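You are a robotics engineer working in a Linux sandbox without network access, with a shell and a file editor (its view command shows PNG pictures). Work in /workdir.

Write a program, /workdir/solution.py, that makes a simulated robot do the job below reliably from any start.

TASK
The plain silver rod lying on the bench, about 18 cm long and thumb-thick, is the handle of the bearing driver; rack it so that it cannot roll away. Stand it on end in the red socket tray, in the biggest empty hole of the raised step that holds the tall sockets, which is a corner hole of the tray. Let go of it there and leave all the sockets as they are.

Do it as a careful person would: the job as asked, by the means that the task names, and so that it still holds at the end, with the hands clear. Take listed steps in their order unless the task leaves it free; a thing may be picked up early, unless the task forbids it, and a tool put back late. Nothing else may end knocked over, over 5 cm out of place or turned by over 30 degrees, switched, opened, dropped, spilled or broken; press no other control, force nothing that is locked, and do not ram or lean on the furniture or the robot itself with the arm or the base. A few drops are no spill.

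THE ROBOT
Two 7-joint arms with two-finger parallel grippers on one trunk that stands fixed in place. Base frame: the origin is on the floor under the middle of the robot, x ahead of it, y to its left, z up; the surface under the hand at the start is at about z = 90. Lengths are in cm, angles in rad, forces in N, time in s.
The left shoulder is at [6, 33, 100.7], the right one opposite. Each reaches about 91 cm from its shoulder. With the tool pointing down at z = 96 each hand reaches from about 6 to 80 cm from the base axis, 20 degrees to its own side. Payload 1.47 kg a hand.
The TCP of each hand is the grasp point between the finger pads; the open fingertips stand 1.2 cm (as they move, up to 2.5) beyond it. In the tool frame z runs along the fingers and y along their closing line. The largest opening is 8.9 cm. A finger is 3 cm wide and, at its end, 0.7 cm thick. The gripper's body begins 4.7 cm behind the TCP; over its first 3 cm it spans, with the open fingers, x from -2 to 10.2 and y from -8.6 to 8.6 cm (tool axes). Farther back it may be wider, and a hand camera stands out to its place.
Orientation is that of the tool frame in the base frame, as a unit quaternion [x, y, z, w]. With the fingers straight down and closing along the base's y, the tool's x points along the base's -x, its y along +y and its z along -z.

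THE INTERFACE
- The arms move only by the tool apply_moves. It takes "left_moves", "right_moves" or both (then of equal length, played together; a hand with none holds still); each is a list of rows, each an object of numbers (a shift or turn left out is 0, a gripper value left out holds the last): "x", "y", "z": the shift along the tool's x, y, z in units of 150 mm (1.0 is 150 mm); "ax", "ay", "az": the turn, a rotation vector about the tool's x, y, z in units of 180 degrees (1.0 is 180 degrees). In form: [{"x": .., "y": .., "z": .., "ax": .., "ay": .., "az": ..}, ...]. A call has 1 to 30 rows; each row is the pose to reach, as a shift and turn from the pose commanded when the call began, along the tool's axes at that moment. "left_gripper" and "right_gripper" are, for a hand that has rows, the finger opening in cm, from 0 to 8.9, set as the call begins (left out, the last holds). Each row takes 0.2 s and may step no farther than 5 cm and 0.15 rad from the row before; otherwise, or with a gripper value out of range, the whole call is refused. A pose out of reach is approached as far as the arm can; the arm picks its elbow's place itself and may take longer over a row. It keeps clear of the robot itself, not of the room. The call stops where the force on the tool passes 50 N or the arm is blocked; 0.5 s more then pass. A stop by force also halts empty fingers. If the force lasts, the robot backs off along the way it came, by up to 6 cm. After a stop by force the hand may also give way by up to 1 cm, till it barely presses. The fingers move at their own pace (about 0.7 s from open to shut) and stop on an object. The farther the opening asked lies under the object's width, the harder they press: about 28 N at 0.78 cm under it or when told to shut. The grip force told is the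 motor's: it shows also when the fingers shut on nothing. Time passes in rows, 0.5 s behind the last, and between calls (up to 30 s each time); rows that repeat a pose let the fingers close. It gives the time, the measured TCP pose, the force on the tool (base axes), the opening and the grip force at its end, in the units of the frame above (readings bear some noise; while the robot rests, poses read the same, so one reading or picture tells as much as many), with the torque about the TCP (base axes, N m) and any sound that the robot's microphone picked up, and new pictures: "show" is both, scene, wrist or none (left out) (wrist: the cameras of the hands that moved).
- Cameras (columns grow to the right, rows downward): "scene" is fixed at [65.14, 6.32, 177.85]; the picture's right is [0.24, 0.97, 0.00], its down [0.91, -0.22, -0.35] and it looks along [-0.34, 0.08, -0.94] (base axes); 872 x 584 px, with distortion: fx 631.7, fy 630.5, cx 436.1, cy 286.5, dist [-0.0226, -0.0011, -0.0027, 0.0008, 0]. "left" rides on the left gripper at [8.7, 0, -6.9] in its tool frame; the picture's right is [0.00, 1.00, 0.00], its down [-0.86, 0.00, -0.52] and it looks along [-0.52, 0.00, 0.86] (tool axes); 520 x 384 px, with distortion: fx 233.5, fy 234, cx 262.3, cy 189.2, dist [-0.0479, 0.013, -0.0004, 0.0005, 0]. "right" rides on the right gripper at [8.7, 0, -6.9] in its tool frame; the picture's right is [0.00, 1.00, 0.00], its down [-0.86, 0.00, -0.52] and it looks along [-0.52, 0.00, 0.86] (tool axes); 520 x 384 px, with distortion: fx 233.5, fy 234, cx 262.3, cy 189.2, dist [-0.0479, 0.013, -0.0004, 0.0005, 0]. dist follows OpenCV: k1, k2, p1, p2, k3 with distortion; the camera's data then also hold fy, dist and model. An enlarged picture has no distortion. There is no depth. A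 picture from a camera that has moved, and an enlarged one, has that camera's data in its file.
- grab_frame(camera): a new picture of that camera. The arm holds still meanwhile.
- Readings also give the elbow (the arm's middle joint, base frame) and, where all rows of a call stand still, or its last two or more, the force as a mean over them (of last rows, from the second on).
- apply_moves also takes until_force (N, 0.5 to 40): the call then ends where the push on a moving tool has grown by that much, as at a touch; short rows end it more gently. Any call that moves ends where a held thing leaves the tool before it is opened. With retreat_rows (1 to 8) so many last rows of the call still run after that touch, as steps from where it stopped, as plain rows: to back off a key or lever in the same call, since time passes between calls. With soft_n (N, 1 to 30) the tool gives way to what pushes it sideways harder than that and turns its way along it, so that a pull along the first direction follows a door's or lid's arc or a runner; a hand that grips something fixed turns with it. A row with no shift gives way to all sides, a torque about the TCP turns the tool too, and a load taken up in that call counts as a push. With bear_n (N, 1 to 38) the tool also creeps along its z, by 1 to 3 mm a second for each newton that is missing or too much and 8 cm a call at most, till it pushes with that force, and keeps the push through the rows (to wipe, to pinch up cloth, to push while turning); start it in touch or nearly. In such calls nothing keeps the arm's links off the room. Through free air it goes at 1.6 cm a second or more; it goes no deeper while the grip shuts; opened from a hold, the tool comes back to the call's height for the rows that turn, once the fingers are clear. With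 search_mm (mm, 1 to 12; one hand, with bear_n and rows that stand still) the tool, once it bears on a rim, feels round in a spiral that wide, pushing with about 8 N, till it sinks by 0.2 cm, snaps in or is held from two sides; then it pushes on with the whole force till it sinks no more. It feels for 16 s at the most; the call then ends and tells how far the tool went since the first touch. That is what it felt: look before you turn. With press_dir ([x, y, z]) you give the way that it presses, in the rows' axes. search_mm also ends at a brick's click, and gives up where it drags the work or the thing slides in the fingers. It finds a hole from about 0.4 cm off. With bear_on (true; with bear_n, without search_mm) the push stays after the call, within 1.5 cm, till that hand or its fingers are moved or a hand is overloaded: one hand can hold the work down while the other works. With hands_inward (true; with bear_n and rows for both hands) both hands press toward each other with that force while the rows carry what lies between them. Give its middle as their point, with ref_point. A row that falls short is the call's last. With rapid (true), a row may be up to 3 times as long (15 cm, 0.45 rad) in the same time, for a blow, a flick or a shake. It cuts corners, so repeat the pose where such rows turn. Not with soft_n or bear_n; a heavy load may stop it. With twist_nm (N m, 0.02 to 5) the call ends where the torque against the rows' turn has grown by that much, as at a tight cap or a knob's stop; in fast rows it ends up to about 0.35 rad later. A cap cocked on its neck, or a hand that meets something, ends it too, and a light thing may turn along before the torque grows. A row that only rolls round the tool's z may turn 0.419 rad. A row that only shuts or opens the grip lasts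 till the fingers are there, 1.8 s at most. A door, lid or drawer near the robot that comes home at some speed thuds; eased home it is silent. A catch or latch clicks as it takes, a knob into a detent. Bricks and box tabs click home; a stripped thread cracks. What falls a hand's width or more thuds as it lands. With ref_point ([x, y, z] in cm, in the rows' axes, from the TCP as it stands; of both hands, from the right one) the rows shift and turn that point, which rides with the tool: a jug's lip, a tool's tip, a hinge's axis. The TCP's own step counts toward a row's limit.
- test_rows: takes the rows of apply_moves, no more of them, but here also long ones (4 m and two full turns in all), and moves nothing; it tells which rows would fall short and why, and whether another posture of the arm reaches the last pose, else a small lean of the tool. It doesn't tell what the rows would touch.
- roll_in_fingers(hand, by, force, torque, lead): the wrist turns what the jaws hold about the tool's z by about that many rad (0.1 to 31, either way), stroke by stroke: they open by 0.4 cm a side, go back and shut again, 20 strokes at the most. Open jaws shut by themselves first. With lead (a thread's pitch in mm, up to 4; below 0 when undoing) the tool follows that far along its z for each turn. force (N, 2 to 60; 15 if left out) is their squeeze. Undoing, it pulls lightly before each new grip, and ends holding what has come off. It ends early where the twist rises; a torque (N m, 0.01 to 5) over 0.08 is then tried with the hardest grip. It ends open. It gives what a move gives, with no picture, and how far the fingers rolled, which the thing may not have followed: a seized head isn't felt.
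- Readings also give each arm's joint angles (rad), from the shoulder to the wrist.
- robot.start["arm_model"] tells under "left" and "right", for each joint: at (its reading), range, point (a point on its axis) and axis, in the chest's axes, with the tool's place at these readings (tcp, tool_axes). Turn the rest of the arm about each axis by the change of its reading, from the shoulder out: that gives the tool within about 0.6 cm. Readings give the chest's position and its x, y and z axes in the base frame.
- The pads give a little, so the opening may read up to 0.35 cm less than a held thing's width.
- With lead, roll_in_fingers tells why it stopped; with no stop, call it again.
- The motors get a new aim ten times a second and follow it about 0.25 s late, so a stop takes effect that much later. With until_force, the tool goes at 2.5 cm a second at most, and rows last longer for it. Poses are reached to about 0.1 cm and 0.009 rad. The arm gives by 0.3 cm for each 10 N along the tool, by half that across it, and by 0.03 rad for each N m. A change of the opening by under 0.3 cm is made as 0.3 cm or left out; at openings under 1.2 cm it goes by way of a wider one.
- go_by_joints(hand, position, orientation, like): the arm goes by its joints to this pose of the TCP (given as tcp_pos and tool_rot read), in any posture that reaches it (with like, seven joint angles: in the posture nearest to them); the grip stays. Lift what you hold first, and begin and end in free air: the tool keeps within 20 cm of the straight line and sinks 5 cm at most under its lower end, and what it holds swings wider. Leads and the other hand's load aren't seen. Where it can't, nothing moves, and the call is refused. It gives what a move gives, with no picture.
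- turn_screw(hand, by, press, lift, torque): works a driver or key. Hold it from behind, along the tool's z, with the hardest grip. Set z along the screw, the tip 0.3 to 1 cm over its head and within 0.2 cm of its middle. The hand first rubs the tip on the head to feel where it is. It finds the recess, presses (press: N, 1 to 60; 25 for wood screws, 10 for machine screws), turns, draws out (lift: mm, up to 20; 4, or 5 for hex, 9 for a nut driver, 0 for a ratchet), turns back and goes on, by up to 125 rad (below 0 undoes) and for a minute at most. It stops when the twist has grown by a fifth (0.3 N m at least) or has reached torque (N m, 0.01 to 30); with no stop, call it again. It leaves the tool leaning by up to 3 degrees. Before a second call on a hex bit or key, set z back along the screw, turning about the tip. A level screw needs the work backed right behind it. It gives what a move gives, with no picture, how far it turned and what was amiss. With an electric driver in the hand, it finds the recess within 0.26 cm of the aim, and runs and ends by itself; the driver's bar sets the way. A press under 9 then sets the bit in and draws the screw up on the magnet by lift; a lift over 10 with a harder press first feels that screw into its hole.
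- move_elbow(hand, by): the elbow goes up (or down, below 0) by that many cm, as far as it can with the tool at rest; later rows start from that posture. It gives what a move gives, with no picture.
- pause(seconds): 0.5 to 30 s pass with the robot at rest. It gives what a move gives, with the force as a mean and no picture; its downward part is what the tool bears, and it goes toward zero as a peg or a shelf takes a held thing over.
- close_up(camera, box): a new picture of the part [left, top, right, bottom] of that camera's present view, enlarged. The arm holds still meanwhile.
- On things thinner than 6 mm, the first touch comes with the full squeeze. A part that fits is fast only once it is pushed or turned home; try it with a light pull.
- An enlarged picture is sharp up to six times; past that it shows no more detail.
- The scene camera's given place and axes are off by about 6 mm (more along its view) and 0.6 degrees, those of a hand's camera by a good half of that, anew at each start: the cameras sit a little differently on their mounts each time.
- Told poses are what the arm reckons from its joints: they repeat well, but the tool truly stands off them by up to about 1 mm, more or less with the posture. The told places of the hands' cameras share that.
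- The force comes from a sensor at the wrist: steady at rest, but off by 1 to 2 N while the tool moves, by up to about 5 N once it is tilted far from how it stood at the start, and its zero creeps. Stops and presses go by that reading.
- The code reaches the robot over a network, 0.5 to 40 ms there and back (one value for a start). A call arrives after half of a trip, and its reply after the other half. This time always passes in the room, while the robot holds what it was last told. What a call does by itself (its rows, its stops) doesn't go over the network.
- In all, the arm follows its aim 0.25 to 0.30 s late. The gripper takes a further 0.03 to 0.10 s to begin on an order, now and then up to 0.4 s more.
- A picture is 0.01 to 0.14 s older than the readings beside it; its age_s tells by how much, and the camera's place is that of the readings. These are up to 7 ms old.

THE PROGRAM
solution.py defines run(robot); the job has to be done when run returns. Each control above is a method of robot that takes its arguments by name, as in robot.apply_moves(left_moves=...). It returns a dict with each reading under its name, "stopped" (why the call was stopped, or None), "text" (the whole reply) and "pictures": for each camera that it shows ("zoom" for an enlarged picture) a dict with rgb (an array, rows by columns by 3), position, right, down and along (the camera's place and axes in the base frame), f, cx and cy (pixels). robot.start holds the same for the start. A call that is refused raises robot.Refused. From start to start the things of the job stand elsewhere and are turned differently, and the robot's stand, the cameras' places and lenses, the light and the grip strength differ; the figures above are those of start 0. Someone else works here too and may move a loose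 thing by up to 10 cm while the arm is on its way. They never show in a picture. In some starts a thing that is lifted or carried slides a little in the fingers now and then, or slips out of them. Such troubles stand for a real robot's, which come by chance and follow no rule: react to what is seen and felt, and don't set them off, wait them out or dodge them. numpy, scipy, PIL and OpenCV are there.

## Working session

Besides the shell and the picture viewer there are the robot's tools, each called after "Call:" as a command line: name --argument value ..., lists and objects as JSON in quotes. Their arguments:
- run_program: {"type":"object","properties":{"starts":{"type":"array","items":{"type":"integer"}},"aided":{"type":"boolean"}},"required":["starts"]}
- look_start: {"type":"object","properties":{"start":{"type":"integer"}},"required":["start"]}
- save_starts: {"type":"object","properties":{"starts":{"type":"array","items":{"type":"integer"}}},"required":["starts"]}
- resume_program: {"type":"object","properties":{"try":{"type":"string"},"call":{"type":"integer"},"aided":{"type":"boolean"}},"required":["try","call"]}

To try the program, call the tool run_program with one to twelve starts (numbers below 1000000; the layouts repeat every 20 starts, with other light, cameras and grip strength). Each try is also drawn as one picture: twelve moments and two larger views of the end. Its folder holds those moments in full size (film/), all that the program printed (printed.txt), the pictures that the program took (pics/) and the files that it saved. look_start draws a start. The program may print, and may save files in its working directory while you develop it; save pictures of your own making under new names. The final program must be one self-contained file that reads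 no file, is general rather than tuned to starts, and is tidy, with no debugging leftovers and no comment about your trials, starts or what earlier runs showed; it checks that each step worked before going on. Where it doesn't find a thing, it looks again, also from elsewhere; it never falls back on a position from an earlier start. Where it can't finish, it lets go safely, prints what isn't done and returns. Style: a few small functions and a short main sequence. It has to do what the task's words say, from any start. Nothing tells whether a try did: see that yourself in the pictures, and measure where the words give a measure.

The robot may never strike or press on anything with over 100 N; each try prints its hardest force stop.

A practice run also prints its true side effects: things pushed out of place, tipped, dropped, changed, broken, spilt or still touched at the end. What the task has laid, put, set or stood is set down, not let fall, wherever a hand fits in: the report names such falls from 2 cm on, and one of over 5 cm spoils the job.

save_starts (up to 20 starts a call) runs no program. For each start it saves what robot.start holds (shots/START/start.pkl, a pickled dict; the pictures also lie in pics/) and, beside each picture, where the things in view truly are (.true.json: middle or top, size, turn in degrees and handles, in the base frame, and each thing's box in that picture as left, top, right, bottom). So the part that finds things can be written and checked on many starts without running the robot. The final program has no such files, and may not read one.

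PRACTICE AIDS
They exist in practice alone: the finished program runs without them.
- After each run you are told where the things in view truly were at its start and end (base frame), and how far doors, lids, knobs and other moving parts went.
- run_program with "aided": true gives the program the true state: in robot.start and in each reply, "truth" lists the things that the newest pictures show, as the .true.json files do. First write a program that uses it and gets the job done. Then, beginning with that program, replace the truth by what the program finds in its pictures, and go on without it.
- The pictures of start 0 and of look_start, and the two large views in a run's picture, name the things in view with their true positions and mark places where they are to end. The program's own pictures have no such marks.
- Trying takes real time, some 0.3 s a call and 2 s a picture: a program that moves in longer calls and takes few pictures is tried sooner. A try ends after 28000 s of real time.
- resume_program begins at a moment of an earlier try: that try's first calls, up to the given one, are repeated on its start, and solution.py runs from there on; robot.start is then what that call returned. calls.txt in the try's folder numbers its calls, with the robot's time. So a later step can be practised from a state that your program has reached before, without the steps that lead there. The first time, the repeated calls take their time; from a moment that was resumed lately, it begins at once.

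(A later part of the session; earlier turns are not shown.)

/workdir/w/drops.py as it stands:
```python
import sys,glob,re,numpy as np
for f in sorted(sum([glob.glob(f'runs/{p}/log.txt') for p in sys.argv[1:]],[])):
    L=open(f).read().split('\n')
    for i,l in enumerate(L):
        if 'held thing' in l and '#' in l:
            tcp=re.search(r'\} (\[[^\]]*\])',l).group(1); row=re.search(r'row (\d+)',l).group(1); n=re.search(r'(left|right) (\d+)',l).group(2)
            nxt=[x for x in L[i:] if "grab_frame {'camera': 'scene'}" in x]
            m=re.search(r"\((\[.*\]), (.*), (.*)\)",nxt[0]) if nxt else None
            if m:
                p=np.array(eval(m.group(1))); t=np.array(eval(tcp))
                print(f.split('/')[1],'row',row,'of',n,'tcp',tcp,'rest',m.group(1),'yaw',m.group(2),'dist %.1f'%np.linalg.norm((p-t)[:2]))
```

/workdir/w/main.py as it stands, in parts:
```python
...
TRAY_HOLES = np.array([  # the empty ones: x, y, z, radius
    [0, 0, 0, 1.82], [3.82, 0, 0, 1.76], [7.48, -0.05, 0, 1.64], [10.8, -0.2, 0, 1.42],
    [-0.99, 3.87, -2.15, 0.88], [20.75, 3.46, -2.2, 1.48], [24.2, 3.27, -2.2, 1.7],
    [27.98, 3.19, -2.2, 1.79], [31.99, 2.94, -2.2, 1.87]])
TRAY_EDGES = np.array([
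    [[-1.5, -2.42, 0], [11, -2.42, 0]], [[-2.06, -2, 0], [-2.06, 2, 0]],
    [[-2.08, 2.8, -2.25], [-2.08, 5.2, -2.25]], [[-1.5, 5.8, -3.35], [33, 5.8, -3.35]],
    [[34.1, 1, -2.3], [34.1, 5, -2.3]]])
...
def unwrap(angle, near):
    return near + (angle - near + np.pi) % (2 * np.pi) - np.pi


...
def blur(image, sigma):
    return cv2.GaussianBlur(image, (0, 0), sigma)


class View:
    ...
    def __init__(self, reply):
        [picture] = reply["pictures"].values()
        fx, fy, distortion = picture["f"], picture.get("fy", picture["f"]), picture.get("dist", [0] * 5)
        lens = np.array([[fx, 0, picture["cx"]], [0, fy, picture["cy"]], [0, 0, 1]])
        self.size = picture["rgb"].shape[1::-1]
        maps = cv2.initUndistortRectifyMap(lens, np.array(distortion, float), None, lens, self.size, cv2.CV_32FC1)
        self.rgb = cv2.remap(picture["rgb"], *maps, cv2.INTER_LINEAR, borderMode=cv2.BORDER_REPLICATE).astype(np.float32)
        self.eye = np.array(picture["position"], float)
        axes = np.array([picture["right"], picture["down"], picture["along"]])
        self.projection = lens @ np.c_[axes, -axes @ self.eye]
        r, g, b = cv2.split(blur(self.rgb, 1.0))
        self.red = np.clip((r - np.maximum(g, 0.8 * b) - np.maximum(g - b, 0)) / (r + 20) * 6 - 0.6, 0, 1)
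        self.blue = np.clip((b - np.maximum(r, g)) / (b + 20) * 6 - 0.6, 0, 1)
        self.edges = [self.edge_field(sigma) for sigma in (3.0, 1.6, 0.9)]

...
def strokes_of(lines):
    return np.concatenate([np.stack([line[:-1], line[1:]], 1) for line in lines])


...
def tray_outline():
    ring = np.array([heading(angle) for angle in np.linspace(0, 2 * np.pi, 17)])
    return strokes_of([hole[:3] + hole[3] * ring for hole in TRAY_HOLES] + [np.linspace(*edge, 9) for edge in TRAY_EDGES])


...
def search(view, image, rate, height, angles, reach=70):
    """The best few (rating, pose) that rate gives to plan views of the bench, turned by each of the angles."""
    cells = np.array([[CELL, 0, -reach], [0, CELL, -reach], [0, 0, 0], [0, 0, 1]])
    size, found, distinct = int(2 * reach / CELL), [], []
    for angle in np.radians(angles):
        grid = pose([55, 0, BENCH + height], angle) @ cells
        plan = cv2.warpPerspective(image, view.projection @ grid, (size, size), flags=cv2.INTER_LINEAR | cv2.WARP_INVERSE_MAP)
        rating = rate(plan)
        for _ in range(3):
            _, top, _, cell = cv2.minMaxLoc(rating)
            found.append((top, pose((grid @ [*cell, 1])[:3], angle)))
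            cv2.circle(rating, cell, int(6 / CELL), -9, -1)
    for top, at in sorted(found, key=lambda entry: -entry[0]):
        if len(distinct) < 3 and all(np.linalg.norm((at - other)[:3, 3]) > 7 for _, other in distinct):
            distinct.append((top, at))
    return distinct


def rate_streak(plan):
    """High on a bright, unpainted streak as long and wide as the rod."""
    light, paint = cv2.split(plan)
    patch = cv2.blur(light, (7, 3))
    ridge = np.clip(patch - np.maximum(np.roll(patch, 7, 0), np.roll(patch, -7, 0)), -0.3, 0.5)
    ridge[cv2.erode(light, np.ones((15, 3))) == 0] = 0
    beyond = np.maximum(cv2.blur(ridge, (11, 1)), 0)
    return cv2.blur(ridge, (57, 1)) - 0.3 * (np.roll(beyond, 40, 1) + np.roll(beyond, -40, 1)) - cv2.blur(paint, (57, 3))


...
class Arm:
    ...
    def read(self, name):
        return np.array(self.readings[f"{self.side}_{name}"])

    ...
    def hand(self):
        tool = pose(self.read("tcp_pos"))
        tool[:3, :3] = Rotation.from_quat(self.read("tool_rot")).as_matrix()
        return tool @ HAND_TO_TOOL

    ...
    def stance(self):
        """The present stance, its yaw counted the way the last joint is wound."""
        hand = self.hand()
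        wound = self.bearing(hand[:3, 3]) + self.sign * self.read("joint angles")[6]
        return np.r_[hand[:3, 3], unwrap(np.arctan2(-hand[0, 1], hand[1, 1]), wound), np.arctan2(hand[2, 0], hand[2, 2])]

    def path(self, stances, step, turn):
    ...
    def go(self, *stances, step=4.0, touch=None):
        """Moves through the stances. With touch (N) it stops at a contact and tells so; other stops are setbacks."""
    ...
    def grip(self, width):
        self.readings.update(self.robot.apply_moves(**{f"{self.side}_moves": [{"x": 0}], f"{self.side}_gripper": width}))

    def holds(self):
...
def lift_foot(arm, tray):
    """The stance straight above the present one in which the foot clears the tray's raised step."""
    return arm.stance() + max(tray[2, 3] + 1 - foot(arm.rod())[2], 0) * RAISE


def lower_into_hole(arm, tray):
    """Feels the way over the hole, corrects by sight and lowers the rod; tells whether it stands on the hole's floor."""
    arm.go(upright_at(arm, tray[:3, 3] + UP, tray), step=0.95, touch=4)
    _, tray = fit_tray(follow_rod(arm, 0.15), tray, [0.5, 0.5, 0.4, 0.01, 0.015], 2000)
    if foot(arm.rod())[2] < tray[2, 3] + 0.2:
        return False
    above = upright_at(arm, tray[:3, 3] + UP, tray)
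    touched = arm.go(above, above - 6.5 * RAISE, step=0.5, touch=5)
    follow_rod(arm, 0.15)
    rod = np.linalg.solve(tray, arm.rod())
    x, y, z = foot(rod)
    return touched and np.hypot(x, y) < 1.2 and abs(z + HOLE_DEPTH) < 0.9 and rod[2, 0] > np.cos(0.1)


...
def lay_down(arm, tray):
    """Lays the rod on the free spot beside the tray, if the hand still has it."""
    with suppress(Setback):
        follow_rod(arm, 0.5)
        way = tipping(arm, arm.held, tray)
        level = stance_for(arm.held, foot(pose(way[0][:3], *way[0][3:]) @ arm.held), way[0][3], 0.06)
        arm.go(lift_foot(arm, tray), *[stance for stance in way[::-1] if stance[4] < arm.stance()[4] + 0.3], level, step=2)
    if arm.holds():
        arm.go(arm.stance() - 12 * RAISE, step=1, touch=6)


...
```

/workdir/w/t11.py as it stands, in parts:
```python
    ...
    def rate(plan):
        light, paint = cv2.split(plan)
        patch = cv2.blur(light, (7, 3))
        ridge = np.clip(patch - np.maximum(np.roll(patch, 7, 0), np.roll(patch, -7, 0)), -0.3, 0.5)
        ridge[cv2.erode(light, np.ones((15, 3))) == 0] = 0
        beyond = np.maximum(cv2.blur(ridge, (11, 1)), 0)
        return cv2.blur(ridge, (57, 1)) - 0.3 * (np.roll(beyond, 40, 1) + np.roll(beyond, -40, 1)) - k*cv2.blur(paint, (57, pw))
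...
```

```bash
cd /workdir && python w/drops.py '01[0-9]_*' '02[0-9]_*'; for s in 100 101 102 103 104 105 106 107 108 109; do echo $s $(cat runs/021_start$s/printed.txt | sort | uniq -c | tr '\n' ' ' | tr -s ' '); done
```

```text
010_start19 row 6 of 12 tcp [58.1, -0.37, 102.84] rest [59.2, -2.0, 91.2] yaw -20.0 dist 2.0
012_start13 row 9 of 12 tcp [57.27, -10.18, 104.39] rest [60.8, -6.3, 91.2] yaw 29.0 dist 5.2
012_start15 row 4 of 12 tcp [52.42, -10.61, 101.72] rest [51.7, -10.6, 91.2] yaw 29.0 dist 0.7
012_start15 row 5 of 6 tcp [49.94, -9.86, 97.92] rest [53.9, -14.9, 91.2] yaw 28.0 dist 6.4
012_start15 row 4 of 6 tcp [51.18, -11.65, 97.88] rest [54.4, -15.9, 91.2] yaw 28.0 dist 5.3
012_start16 row 18 of 24 tcp [45.72, -3.79, 98.98] rest [46.5, -4.6, 91.2] yaw -90.0 dist 1.1
012_start2 row 5 of 18 tcp [48.77, -11.64, 97.87] rest [53.0, -16.2, 91.2] yaw 114.0 dist 6.2
012_start9 row 7 of 12 tcp [56.63, -10.38, 104.04] rest [58.8, -8.7, 91.2] yaw 28.0 dist 2.7
012_start9 row 7 of 7 tcp [49.08, -8.68, 98.23] rest [50.0, -8.5, 91.2] yaw 28.0 dist 0.9
013_start11 row 17 of 24 tcp [49.38, 3.47, 98.35] rest [49.1, 3.7, 91.2] yaw -30.0 dist 0.4
013_start11 row 7 of 7 tcp [49.26, 4.19, 98.23] rest [48.3, 1.6, 91.2] yaw -31.0 dist 2.8
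013_start11 row 7 of 7 tcp [49.1, 4.09, 97.99] rest [48.7, 4.3, 91.2] yaw -21.0 dist 0.5
013_start14 row 7 of 18 tcp [45.5, -3.92, 97.52] rest [44.1, -9.5, 91.2] yaw 110.0 dist 5.8
013_start14 row 8 of 12 tcp [55.05, -4.84, 103.75] rest [57.2, -1.7, 91.2] yaw 34.0 dist 3.8
013_start14 row 6 of 7 tcp [48.75, -2.42, 97.32] rest [54.5, -1.9, 91.2] yaw 36.0 dist 5.8
013_start17 row 7 of 24 tcp [52.25, 5.73, 97.41] rest [63.2, -1.1, 91.2] yaw -131.0 dist 12.9
013_start17 row 5 of 24 tcp [59.1, -0.11, 97.32] rest [63.4, -1.4, 91.2] yaw -130.0 dist 4.5
013_start17 row 5 of 24 tcp [59.14, -0.26, 97.36] rest [62.5, -0.5, 91.2] yaw -131.0 dist 3.4
013_start17 row 5 of 24 tcp [58.81, 0.09, 97.26] rest [61.6, 0.2, 91.2] yaw -130.0 dist 2.8
013_start17 row 9 of 24 tcp [55.35, 1.58, 97.77] rest [55.6, 1.0, 91.2] yaw -110.0 dist 0.6
022_start105 row 6 of 24 tcp [44.39, -6.6, 97.2] rest [44.2, -8.2, 91.2] yaw -64.0 dist 1.6
100 1 Done: the rod stands in the corner hole of the red tray. 1 Setback: the rod is no longer where it was seen.
101 1 Done: the rod stands in the corner hole of the red tray.
102 1 Done: the rod stands in the corner hole of the red tray.
103 1 Done: the rod stands in the corner hole of the red tray. 1 Setback: the rod is no longer where it was seen.
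104 1 Done: the rod stands in the corner hole of the red tray.
105 1 Not done: the rod has not been stood in the red tray. 16 Setback: something is under the fingers. 1 Setback: stopped in row 6 (right hand): the held thing left the tool; the commanded pose is now the measured one. 2 Setback: the rod is no longer where it was seen. 1 Setback: the rod is not in the hand.
106 1 Done: the rod stands in the corner hole of the red tray.
107 1 Done: the rod stands in the corner hole of the red tray. 1 Setback: the rod is no longer where it was seen.
108 1 Done: the rod stands in the corner hole of the red tray.
109 1 Done: the rod stands in the corner hole of the red tray.
```

```bash
cd /workdir && awk 'length>120{print FILENAME": "FNR": "length}' w/main.py; python -m pyflakes w/main.py 2>&1 | head; python -m pycodestyle --max-line-length=120 w/main.py 2>&1 | head
```

```text
w/main.py: 93: 121
w/main.py: 149: 122
w/main.py: 188: 126
w/main.py: 207: 121
w/main.py: 268: 121
w/main.py: 304: 121
w/main.py: 487: 121
w/main.py: 521: 123
python3.13: No module named pyflakes
python3.13: No module named pycodestyle
```

```bash
cd /workdir && python - <<'EOF'
s=open('w/main.py').read()
def rep(a,b):
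    global s
    assert s.count(a)==1,a
    s=s.replace(a,b)
rep('''        self.rgb = cv2.remap(picture["rgb"], *maps, cv2.INTER_LINEAR, borderMode=cv2.BORDER_REPLICATE).astype(np.float32)
''','''        self.rgb = np.float32(cv2.remap(picture["rgb"], *maps, cv2.INTER_LINEAR, borderMode=cv2.BORDER_REPLICATE))
''')
rep('''    return strokes_of([hole[:3] + hole[3] * ring for hole in TRAY_HOLES] + [np.linspace(*edge, 9) for edge in TRAY_EDGES])
''','''    rims = [hole[:3] + hole[3] * ring for hole in TRAY_HOLES]
    return strokes_of(rims + [np.linspace(*edge, 9) for edge in TRAY_EDGES])
''')
rep('''        plan = cv2.warpPerspective(image, view.projection @ grid, (size, size), flags=cv2.INTER_LINEAR | cv2.WARP_INVERSE_MAP)
        rating = rate(plan)
''','''        rating = rate(cv2.warpPerspective(image, view.projection @ grid, (size, size),
                                          flags=cv2.INTER_LINEAR | cv2.WARP_INVERSE_MAP))
''')
rep('''    return cv2.blur(ridge, (57, 1)) - 0.3 * (np.roll(beyond, 40, 1) + np.roll(beyond, -40, 1)) - cv2.blur(paint, (57, 3))
''','''    overrun = np.roll(beyond, 40, 1) + np.roll(beyond, -40, 1)
    return cv2.blur(ridge, (57, 1)) - 0.3 * overrun - cv2.blur(paint, (57, 3))
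''')
rep('''        return np.r_[hand[:3, 3], unwrap(np.arctan2(-hand[0, 1], hand[1, 1]), wound), np.arctan2(hand[2, 0], hand[2, 2])]
''','''        yaw, pitch = np.arctan2(-hand[0, 1], hand[1, 1]), np.arctan2(hand[2, 0], hand[2, 2])
        return np.r_[hand[:3, 3], unwrap(yaw, wound), pitch]
''')
rep('''        self.readings.update(self.robot.apply_moves(**{f"{self.side}_moves": [{"x": 0}], f"{self.side}_gripper": width}))
''','''        order = {f"{self.side}_moves": [{"x": 0}], f"{self.side}_gripper": width}
        self.readings.update(self.robot.apply_moves(**order))
''')
rep('''"""Feels the way over the hole, corrects by sight and lowers the rod; tells whether it stands on the hole's floor."""''',
    '''"""Feels the way over the hole, corrects by sight and lowers the rod; tells if it stands on the hole's floor."""''')
rep('''        arm.go(lift_foot(arm, tray), *[stance for stance in way[::-1] if stance[4] < arm.stance()[4] + 0.3], level, step=2)
''','''        way_back = [stance for stance in way[::-1] if stance[4] < arm.stance()[4] + 0.3]
        arm.go(lift_foot(arm, tray), *way_back, level, step=2)
''')
open('w/main.py','w').write(s)
EOF
awk 'length>120{print FILENAME": "FNR": "length}' w/main.py; cp w/main.py solution.py; cp w/main.py w/main_v2.py; python -c "import solution"; wc -l solution.py
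```

```text
578 solution.py
```

Call:
run_program --starts '[110,111,112,113,114,115,116,117,118,119]'

```text
start 110: the program ran to its end; ended at 174 s after 110 calls; force stops 0; side effects: none; picture: runs/028_start110/film.png
truly, at the start (base frame, cm): driver handle middle [46.5, -22.8, 91.2], turned -5.0 degrees; red tray back row 1 hole top [72.7, 7.3, 90.4], turned -105.0 degrees; short socket middle [69.3, 9.4, 91.7], turned -111.0 degrees; short socket middle [69.9, 11.4, 91.7], turned -131.0 degrees; short socket middle [70.4, 13.4, 91.7], turned -107.0 degrees; short socket middle [71.0, 15.5, 91.7], turned -139.0 degrees; short socket middle [71.8, 17.6, 91.8], turned -35.0 degrees; short socket middle [72.5, 20.0, 91.8], turned -109.0 degrees; short socket middle [73.3, 22.6, 91.8], turned -105.0 degrees; tester hex middle [55.2, -53.9, 95.0], turned to 0.0 degrees (shut 0.0, open 60.0)
truly, at the end (base frame, cm): driver handle middle [72.6, 7.3, 99.6], turned -17.0 degrees; red tray back row 1 hole top [72.7, 7.3, 90.4], turned -105.0 degrees
truly, parts that move: tester hex turns from 0 (shut) to 60 (open) degrees: 0 at the start, 0 to 0 on the way, 0 at the end; red peak pointer turns from 0 (shut) to 62 (open) degrees: 0 at the start, 0 to 0 on the way, 0 at the end; parts scale tare button slides from 0 (shut) to 2 (open) mm: -0 at the start, -0 to -0 on the way, -0 at the end
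Setback: the rod is no longer where it was seen.
Setback: stopped in row 6 (right hand): the held thing left the tool; the commanded pose is now the measured one.
Setback: stopped in row 5 (right hand): the held thing left the tool; the commanded pose is now the measured one.
Setback: stopped in row 10 (right hand): the held thing left the tool; the commanded pose is now the measured one.
Done: the rod stands in the corner hole of the red tray.

start 111: the program ran to its end; ended at 226 s after 139 calls; force stops 0; side effects: none; picture: runs/028_start111/film.png
truly, at the start (base frame, cm): driver handle middle [52.8, -21.5, 91.2], turned -113.0 degrees; red tray back row 1 hole top [67.7, 12.3, 90.4], turned -105.0 degrees; short socket middle [64.3, 14.4, 91.7], turned -111.0 degrees; short socket middle [64.9, 16.4, 91.7], turned -131.0 degrees; short socket middle [65.4, 18.4, 91.7], turned -107.0 degrees; short socket middle [66.0, 20.5, 91.7], turned -139.0 degrees; short socket middle [66.8, 22.6, 91.8], turned -35.0 degrees; short socket middle [67.5, 25.0, 91.8], turned -109.0 degrees; tester hex middle [50.3, -48.9, 95.0], turned to 0.0 degrees (shut 0.0, open 60.0); short socket middle [68.3, 27.6, 91.8], turned -105.0 degrees; red peak pointer middle [54.8, -46.7, 94.6], turned to 0.0 degrees (shut 0.0, open 62.0); deep socket middle [71.9, 25.8, 93.5], turned -85.0 degrees; short socket middle [69.1, 30.4, 91.8], turned -103.0 degrees; socket tray middle [70.4, 28.2, 91.9], turned -105.0 degrees; large drive adapter middle [74.3, 7.5, 92.2], turned -62.0 degrees; small drive adapter middle [73.7, 5.5, 91.7], turned -64.0 degrees
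truly, at the end (base frame, cm): driver handle middle [67.9, 12.4, 99.6], turned -5.0 degrees; red tray back row 1 hole top [67.7, 12.3, 90.4], turned -105.0 degrees
truly, parts that move: tester hex turns from 0 (shut) to 60 (open) degrees: 0 at the start, 0 to 0 on the way, 0 at the end; red peak pointer turns from 0 (shut) to 62 (open) degrees: 0 at the start, 0 to 0 on the way, 0 at the end; parts scale tare button slides from 0 (shut) to 2 (open) mm: -0 at the start, -0 to -0 on the way, -0 at the end
Setback: the rod is no longer where it was seen.
Setback: the rod sits badly in the fingers.
Setback: stopped in row 14 (left hand): the held thing left the tool; the commanded pose is now the measured one.
Setback: stopped in row 8 (right hand): the held thing left the tool; the commanded pose is now the measured one.
Setback: stopped in row 4 (left hand): the held thing left the tool; the commanded pose is now the measured one.
Done: the rod stands in the corner hole of the red tray.

start 112: the program ran to its end; ended at 119 s after 71 calls; force stops 0; side effects: none; picture: runs/028_start112/film.png
truly, at the start (base frame, cm): driver handle middle [41.9, 7.3, 91.2], turned 99.0 degrees; red tray back row 1 hole top [72.7, 7.3, 90.4], turned -105.0 degrees; short socket middle [69.3, 9.4, 91.7], turned -111.0 degrees; short socket middle [69.9, 11.4, 91.7], turned -131.0 degrees; short socket middle [70.4, 13.4, 91.7], turned -107.0 degrees; short socket middle [71.0, 15.5, 91.7], turned -139.0 degrees; short socket middle [71.8, 17.6, 91.8], turned -35.0 degrees
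truly, at the end (base frame, cm): driver handle middle [72.8, 7.3, 99.6], turned -17.0 degrees; red tray back row 1 hole top [72.7, 7.3, 90.4], turned -105.0 degrees
truly, parts that move: tester hex turns from 0 (shut) to 60 (open) degrees: 0 at the start, 0 to 0 on the way, 0 at the end; red peak pointer turns from 0 (shut) to 62 (open) degrees: 0 at the start, 0 to 0 on the way, 0 at the end
Setback: stopped in row 9 (left hand): the held thing left the tool; the commanded pose is now the measured one.
Setback: stopped in row 14 (left hand): the held thing left the tool; the commanded pose is now the measured one.
Done: the rod stands in the corner hole of the red tray.

start 113: the program ran to its end; ended at 124 s after 72 calls; force stops 0; side effects: none; picture: runs/028_start113/film.png
truly, at the start (base frame, cm): driver handle middle [51.6, -15.6, 91.2], turned -158.0 degrees; red tray back row 1 hole top [67.7, 2.3, 90.4], turned -105.0 degrees; short socket middle [64.3, 4.4, 91.7], turned -111.0 degrees; short socket middle [64.9, 6.4, 91.7], turned -131.0 degrees; short socket middle [65.4, 8.4, 91.7], turned -107.0 degrees; short socket middle [66.0, 10.5, 91.7], turned -139.0 degrees; short socket middle [66.8, 12.6, 91.8], turned -35.0 degrees; short socket middle [67.5, 15.0, 91.8], turned -109.0 degrees; short socket middle [68.3, 17.6, 91.8], turned -105.0 degrees; deep socket middle [71.9, 15.8, 93.5], turned -85.0 degrees; short socket middle [69.1, 20.4, 91.8], turned -103.0 degrees; socket tray middle [70.4, 18.2, 91.9], turned -105.0 degrees; deep socket middle [72.8, 18.5, 93.5], turned -113.0 degrees
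truly, at the end (base frame, cm): driver handle middle [67.7, 2.3, 99.6], turned 2.0 degrees; red tray back row 1 hole top [67.7, 2.3, 90.4], turned -105.0 degrees
truly, parts that move: tester hex turns from 0 (shut) to 60 (open) degrees: 0 at the start, 0 to 0 on the way, 0 at the end; red peak pointer turns from 0 (shut) to 62 (open) degrees: 0 at the start, 0 to 0 on the way, 0 at the end
Setback: the rod is no longer where it was seen.
Setback: stopped in row 8 (right hand): the held thing left the tool; the commanded pose is now the measured one.
Done: the rod stands in the corner hole of the red tray.

start 114: the program ran to its end; ended at 104 s after 58 calls; force stops 0; side effects: none; picture: runs/028_start114/film.png
truly, at the start (base frame, cm): driver handle middle [42.4, -17.3, 91.2], turned 110.0 degrees; red tray back row 1 hole top [62.7, 7.3, 90.4], turned -105.0 degrees; short socket middle [59.3, 9.4, 91.7], turned -111.0 degrees; short socket middle [59.9, 11.4, 91.7], turned -131.0 degrees; short socket middle [60.4, 13.4, 91.7], turned -107.0 degrees; short socket middle [61.0, 15.5, 91.7], turned -139.0 degrees; short socket middle [61.8, 17.6, 91.8], turned -35.0 degrees; short socket middle [62.5, 20.0, 91.8], turned -109.0 degrees; short socket middle [63.3, 22.6, 91.8], turned -105.0 degrees; deep socket middle [66.9, 20.8, 93.5], turned -85.0 degrees; short socket middle [64.1, 25.4, 91.8], turned -103.0 degrees; socket tray middle [65.4, 23.2, 91.9], turned -105.0 degrees; deep socket middle [67.8, 23.5, 93.5], turned -113.0 degrees; large drive adapter middle [69.3, 2.5, 92.2], turned -62.0 degrees; deep socket middle [68.7, 26.2, 93.5], turned -83.0 degrees; small drive adapter middle [68.7, 0.5, 91.7], turned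 -64.0 degrees
truly, at the end (base frame, cm): driver handle middle [62.8, 7.3, 99.6], turned -17.0 degrees; red tray back row 1 hole top [62.7, 7.3, 90.4], turned -105.0 degrees; tester hex middle [45.2, -53.9, 95.0], turned to 0.0 degrees (shut 0.0, open 60.0); red peak pointer middle [49.8, -51.7, 94.6], turned to 0.0 degrees (shut 0.0, open 62.0)
truly, parts that move: tester hex turns from 0 (shut) to 60 (open) degrees: 0 at the start, 0 to 0 on the way, 0 at the end; red peak pointer turns from 0 (shut) to 62 (open) degrees: 0 at the start, 0 to 0 on the way, 0 at the end
Setback: the rod is no longer where it was seen.
Done: the rod stands in the corner hole of the red tray.

start 115: the program ran to its end; ended at 101 s after 58 calls; force stops 0; side effects: none; picture: runs/028_start115/film.png
truly, at the start (base frame, cm): driver handle middle [55.1, -22.9, 91.2], turned -42.0 degrees; red tray back row 1 hole top [67.7, 2.3, 90.4], turned -105.0 degrees; short socket middle [64.3, 4.4, 91.7], turned -111.0 degrees; short socket middle [64.9, 6.4, 91.7], turned -131.0 degrees; short socket middle [65.4, 8.4, 91.7], turned -107.0 degrees; short socket middle [66.0, 10.5, 91.7], turned -139.0 degrees; short socket middle [66.8, 12.6, 91.8], turned -35.0 degrees; short socket middle [67.5, 15.0, 91.8], turned -109.0 degrees; short socket middle [68.3, 17.6, 91.8], turned -105.0 degrees; short socket middle [69.1, 20.4, 91.8], turned -103.0 degrees; deep socket middle [71.9, 15.8, 93.5], turned -85.0 degrees; socket tray middle [70.4, 18.2, 91.9], turned -105.0 degrees; deep socket middle [72.8, 18.5, 93.5], turned -113.0 degrees; large drive adapter middle [74.3, -2.5, 92.2], turned -62.0 degrees; deep socket middle [73.7, 21.2, 93.5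], turned -83.0 degrees; small drive adapter middle [73.7, -4.5, 91.7], turned -64.0 degrees
truly, at the end (base frame, cm): driver handle middle [67.7, 2.3, 99.6], turned -17.0 degrees; red tray back row 1 hole top [67.7, 2.3, 90.4], turned -105.0 degrees; tester hex middle [50.2, -58.9, 95.0], turned to 0.0 degrees (shut 0.0, open 60.0); red peak pointer middle [54.8, -56.7, 94.6], turned to 0.0 degrees (shut 0.0, open 62.0)
truly, parts that move: tester hex turns from 0 (shut) to 60 (open) degrees: 0 at the start, 0 to 0 on the way, 0 at the end; red peak pointer turns from 0 (shut) to 62 (open) degrees: 0 at the start, 0 to 0 on the way, 0 at the end
Setback: the rod is no longer where it was seen.
Done: the rod stands in the corner hole of the red tray.

start 116: the program ran to its end; ended at 69 s after 36 calls; force stops 0; side effects: none; picture: runs/028_start116/film.png
truly, at the start (base frame, cm): driver handle middle [35.2, -30.4, 91.2], turned -139.0 degrees; red tray back row 1 hole top [62.7, 7.3, 90.4], turned -105.0 degrees; short socket middle [59.3, 9.4, 91.7], turned -111.0 degrees; short socket middle [59.9, 11.4, 91.7], turned -131.0 degrees; short socket middle [60.4, 13.4, 91.7], turned -107.0 degrees; short socket middle [61.0, 15.5, 91.7], turned -139.0 degrees; short socket middle [61.8, 17.6, 91.8], turned -35.0 degrees; short socket middle [62.5, 20.0, 91.8], turned -109.0 degrees; short socket middle [63.3, 22.6, 91.8], turned -105.0 degrees; deep socket middle [66.9, 20.8, 93.5], turned -85.0 degrees; large drive adapter middle [69.3, 2.5, 92.2], turned -62.0 degrees; small drive adapter middle [68.7, 0.5, 91.7], turned -64.0 degrees; short socket middle [64.1, 25.4, 91.8], turned -103.0 degrees; short socket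 middle [70.1, 4.5, 91.7], turned -152.0 degrees; socket tray middle [65.4, 23.2, 91.9], turned -105.0 degrees; short socket middle [70.6, 6.5, 91.7], turned 16.0 degrees
truly, at the end (base frame, cm): driver handle middle [62.8, 7.3, 99.6], turned -17.0 degrees; red tray back row 1 hole top [62.7, 7.3, 90.4], turned -105.0 degrees; tester hex middle [45.2, -53.9, 95.0], turned to 0.0 degrees (shut 0.0, open 60.0); red peak pointer middle [49.8, -51.7, 94.6], turned to 0.0 degrees (shut 0.0, open 62.0)
truly, parts that move: tester hex turns from 0 (shut) to 60 (open) degrees: 0 at the start, 0 to 0 on the way, 0 at the end; red peak pointer turns from 0 (shut) to 62 (open) degrees: 0 at the start, 0 to 0 on the way, 0 at the end
Done: the rod stands in the corner hole of the red tray.

start 117: the program ran to its end; ended at 72 s after 36 calls; force stops 0; side effects: none; picture: runs/028_start117/film.png
truly, at the start (base frame, cm): driver handle middle [46.4, 15.9, 91.2], turned -131.0 degrees; red tray back row 1 hole top [72.7, 12.3, 90.4], turned -105.0 degrees
truly, at the end (base frame, cm): driver handle middle [72.6, 12.2, 99.6], turned -20.0 degrees; red tray back row 1 hole top [72.7, 12.3, 90.4], turned -105.0 degrees; tester hex middle [55.3, -48.9, 95.0], turned to 0.0 degrees (shut 0.0, open 60.0); red peak pointer middle [59.8, -46.7, 94.6], turned to 0.0 degrees (shut 0.0, open 62.0)
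truly, parts that move: tester hex turns from 0 (shut) to 60 (open) degrees: 0 at the start, 0 to 0 on the way, 0 at the end; red peak pointer turns from 0 (shut) to 62 (open) degrees: 0 at the start, 0 to 0 on the way, 0 at the end
Done: the rod stands in the corner hole of the red tray.

start 118: the program ran to its end; ended at 65 s after 34 calls; force stops 0; side effects: none; picture: runs/028_start118/film.png
truly, at the start (base frame, cm): driver handle middle [40.6, -12.2, 91.2], turned 66.0 degrees; red tray back row 1 hole top [67.7, 2.3, 90.4], turned -105.0 degrees; short socket middle [64.3, 4.4, 91.7], turned -111.0 degrees; short socket middle [64.9, 6.4, 91.7], turned -131.0 degrees; short socket middle [65.4, 8.4, 91.7], turned -107.0 degrees; short socket middle [66.0, 10.5, 91.7], turned -139.0 degrees; short socket middle [66.8, 12.6, 91.8], turned -35.0 degrees; short socket middle [67.5, 15.0, 91.8], turned -109.0 degrees; short socket middle [68.3, 17.6, 91.8], turned -105.0 degrees; short socket middle [69.1, 20.4, 91.8], turned -103.0 degrees; deep socket middle [71.9, 15.8, 93.5], turned -85.0 degrees; socket tray middle [70.4, 18.2, 91.9], turned -105.0 degrees; deep socket middle [72.8, 18.5, 93.5], turned -113.0 degrees
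truly, at the end (base frame, cm): driver handle middle [67.6, 2.4, 99.6], turned -1.0 degrees; red tray back row 1 hole top [67.7, 2.3, 90.4], turned -105.0 degrees; tester hex middle [50.2, -58.9, 95.0], turned to 0.0 degrees (shut 0.0, open 60.0); red peak pointer middle [54.8, -56.7, 94.6], turned to 0.0 degrees (shut 0.0, open 62.0)
truly, parts that move: tester hex turns from 0 (shut) to 60 (open) degrees: 0 at the start, 0 to 0 on the way, 0 at the end; red peak pointer turns from 0 (shut) to 62 (open) degrees: 0 at the start, 0 to 0 on the way, 0 at the end
Done: the rod stands in the corner hole of the red tray.

start 119: the program ran to its end; ended at 62 s after 36 calls; force stops 0; side effects: none; picture: runs/028_start119/film.png
truly, at the start (base frame, cm): driver handle middle [50.8, 3.4, 91.2], turned 6.0 degrees; red tray back row 1 hole top [72.7, 7.3, 90.4], turned -105.0 degrees; short socket middle [70.4, 13.4, 91.7], turned -107.0 degrees; short socket middle [71.0, 15.5, 91.7], turned -139.0 degrees; short socket middle [69.9, 11.4, 91.7], turned -131.0 degrees; short socket middle [71.8, 17.6, 91.8], turned -35.0 degrees; short socket middle [69.3, 9.4, 91.7], turned -111.0 degrees; short socket middle [72.5, 20.0, 91.8], turned -109.0 degrees; short socket middle [73.3, 22.6, 91.8], turned -105.0 degrees; short socket middle [74.1, 25.4, 91.8], turned -103.0 degrees; deep socket middle [76.9, 20.8, 93.5], turned -85.0 degrees; socket tray middle [75.4, 23.2, 91.9], turned -105.0 degrees
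truly, at the end (base frame, cm): driver handle middle [72.7, 7.3, 99.6], turned -23.0 degrees; red tray back row 1 hole top [72.7, 7.3, 90.4], turned -105.0 degrees; tester hex middle [55.2, -53.9, 95.0], turned to 0.0 degrees (shut 0.0, open 60.0); red peak pointer middle [59.8, -51.7, 94.6], turned to 0.0 degrees (shut 0.0, open 62.0)
truly, parts that move: tester hex turns from 0 (shut) to 60 (open) degrees: 0 at the start, 0 to 0 on the way, 0 at the end; red peak pointer turns from 0 (shut) to 62 (open) degrees: 0 at the start, 0 to 0 on the way, 0 at the end
Done: the rod stands in the corner hole of the red tray.
```

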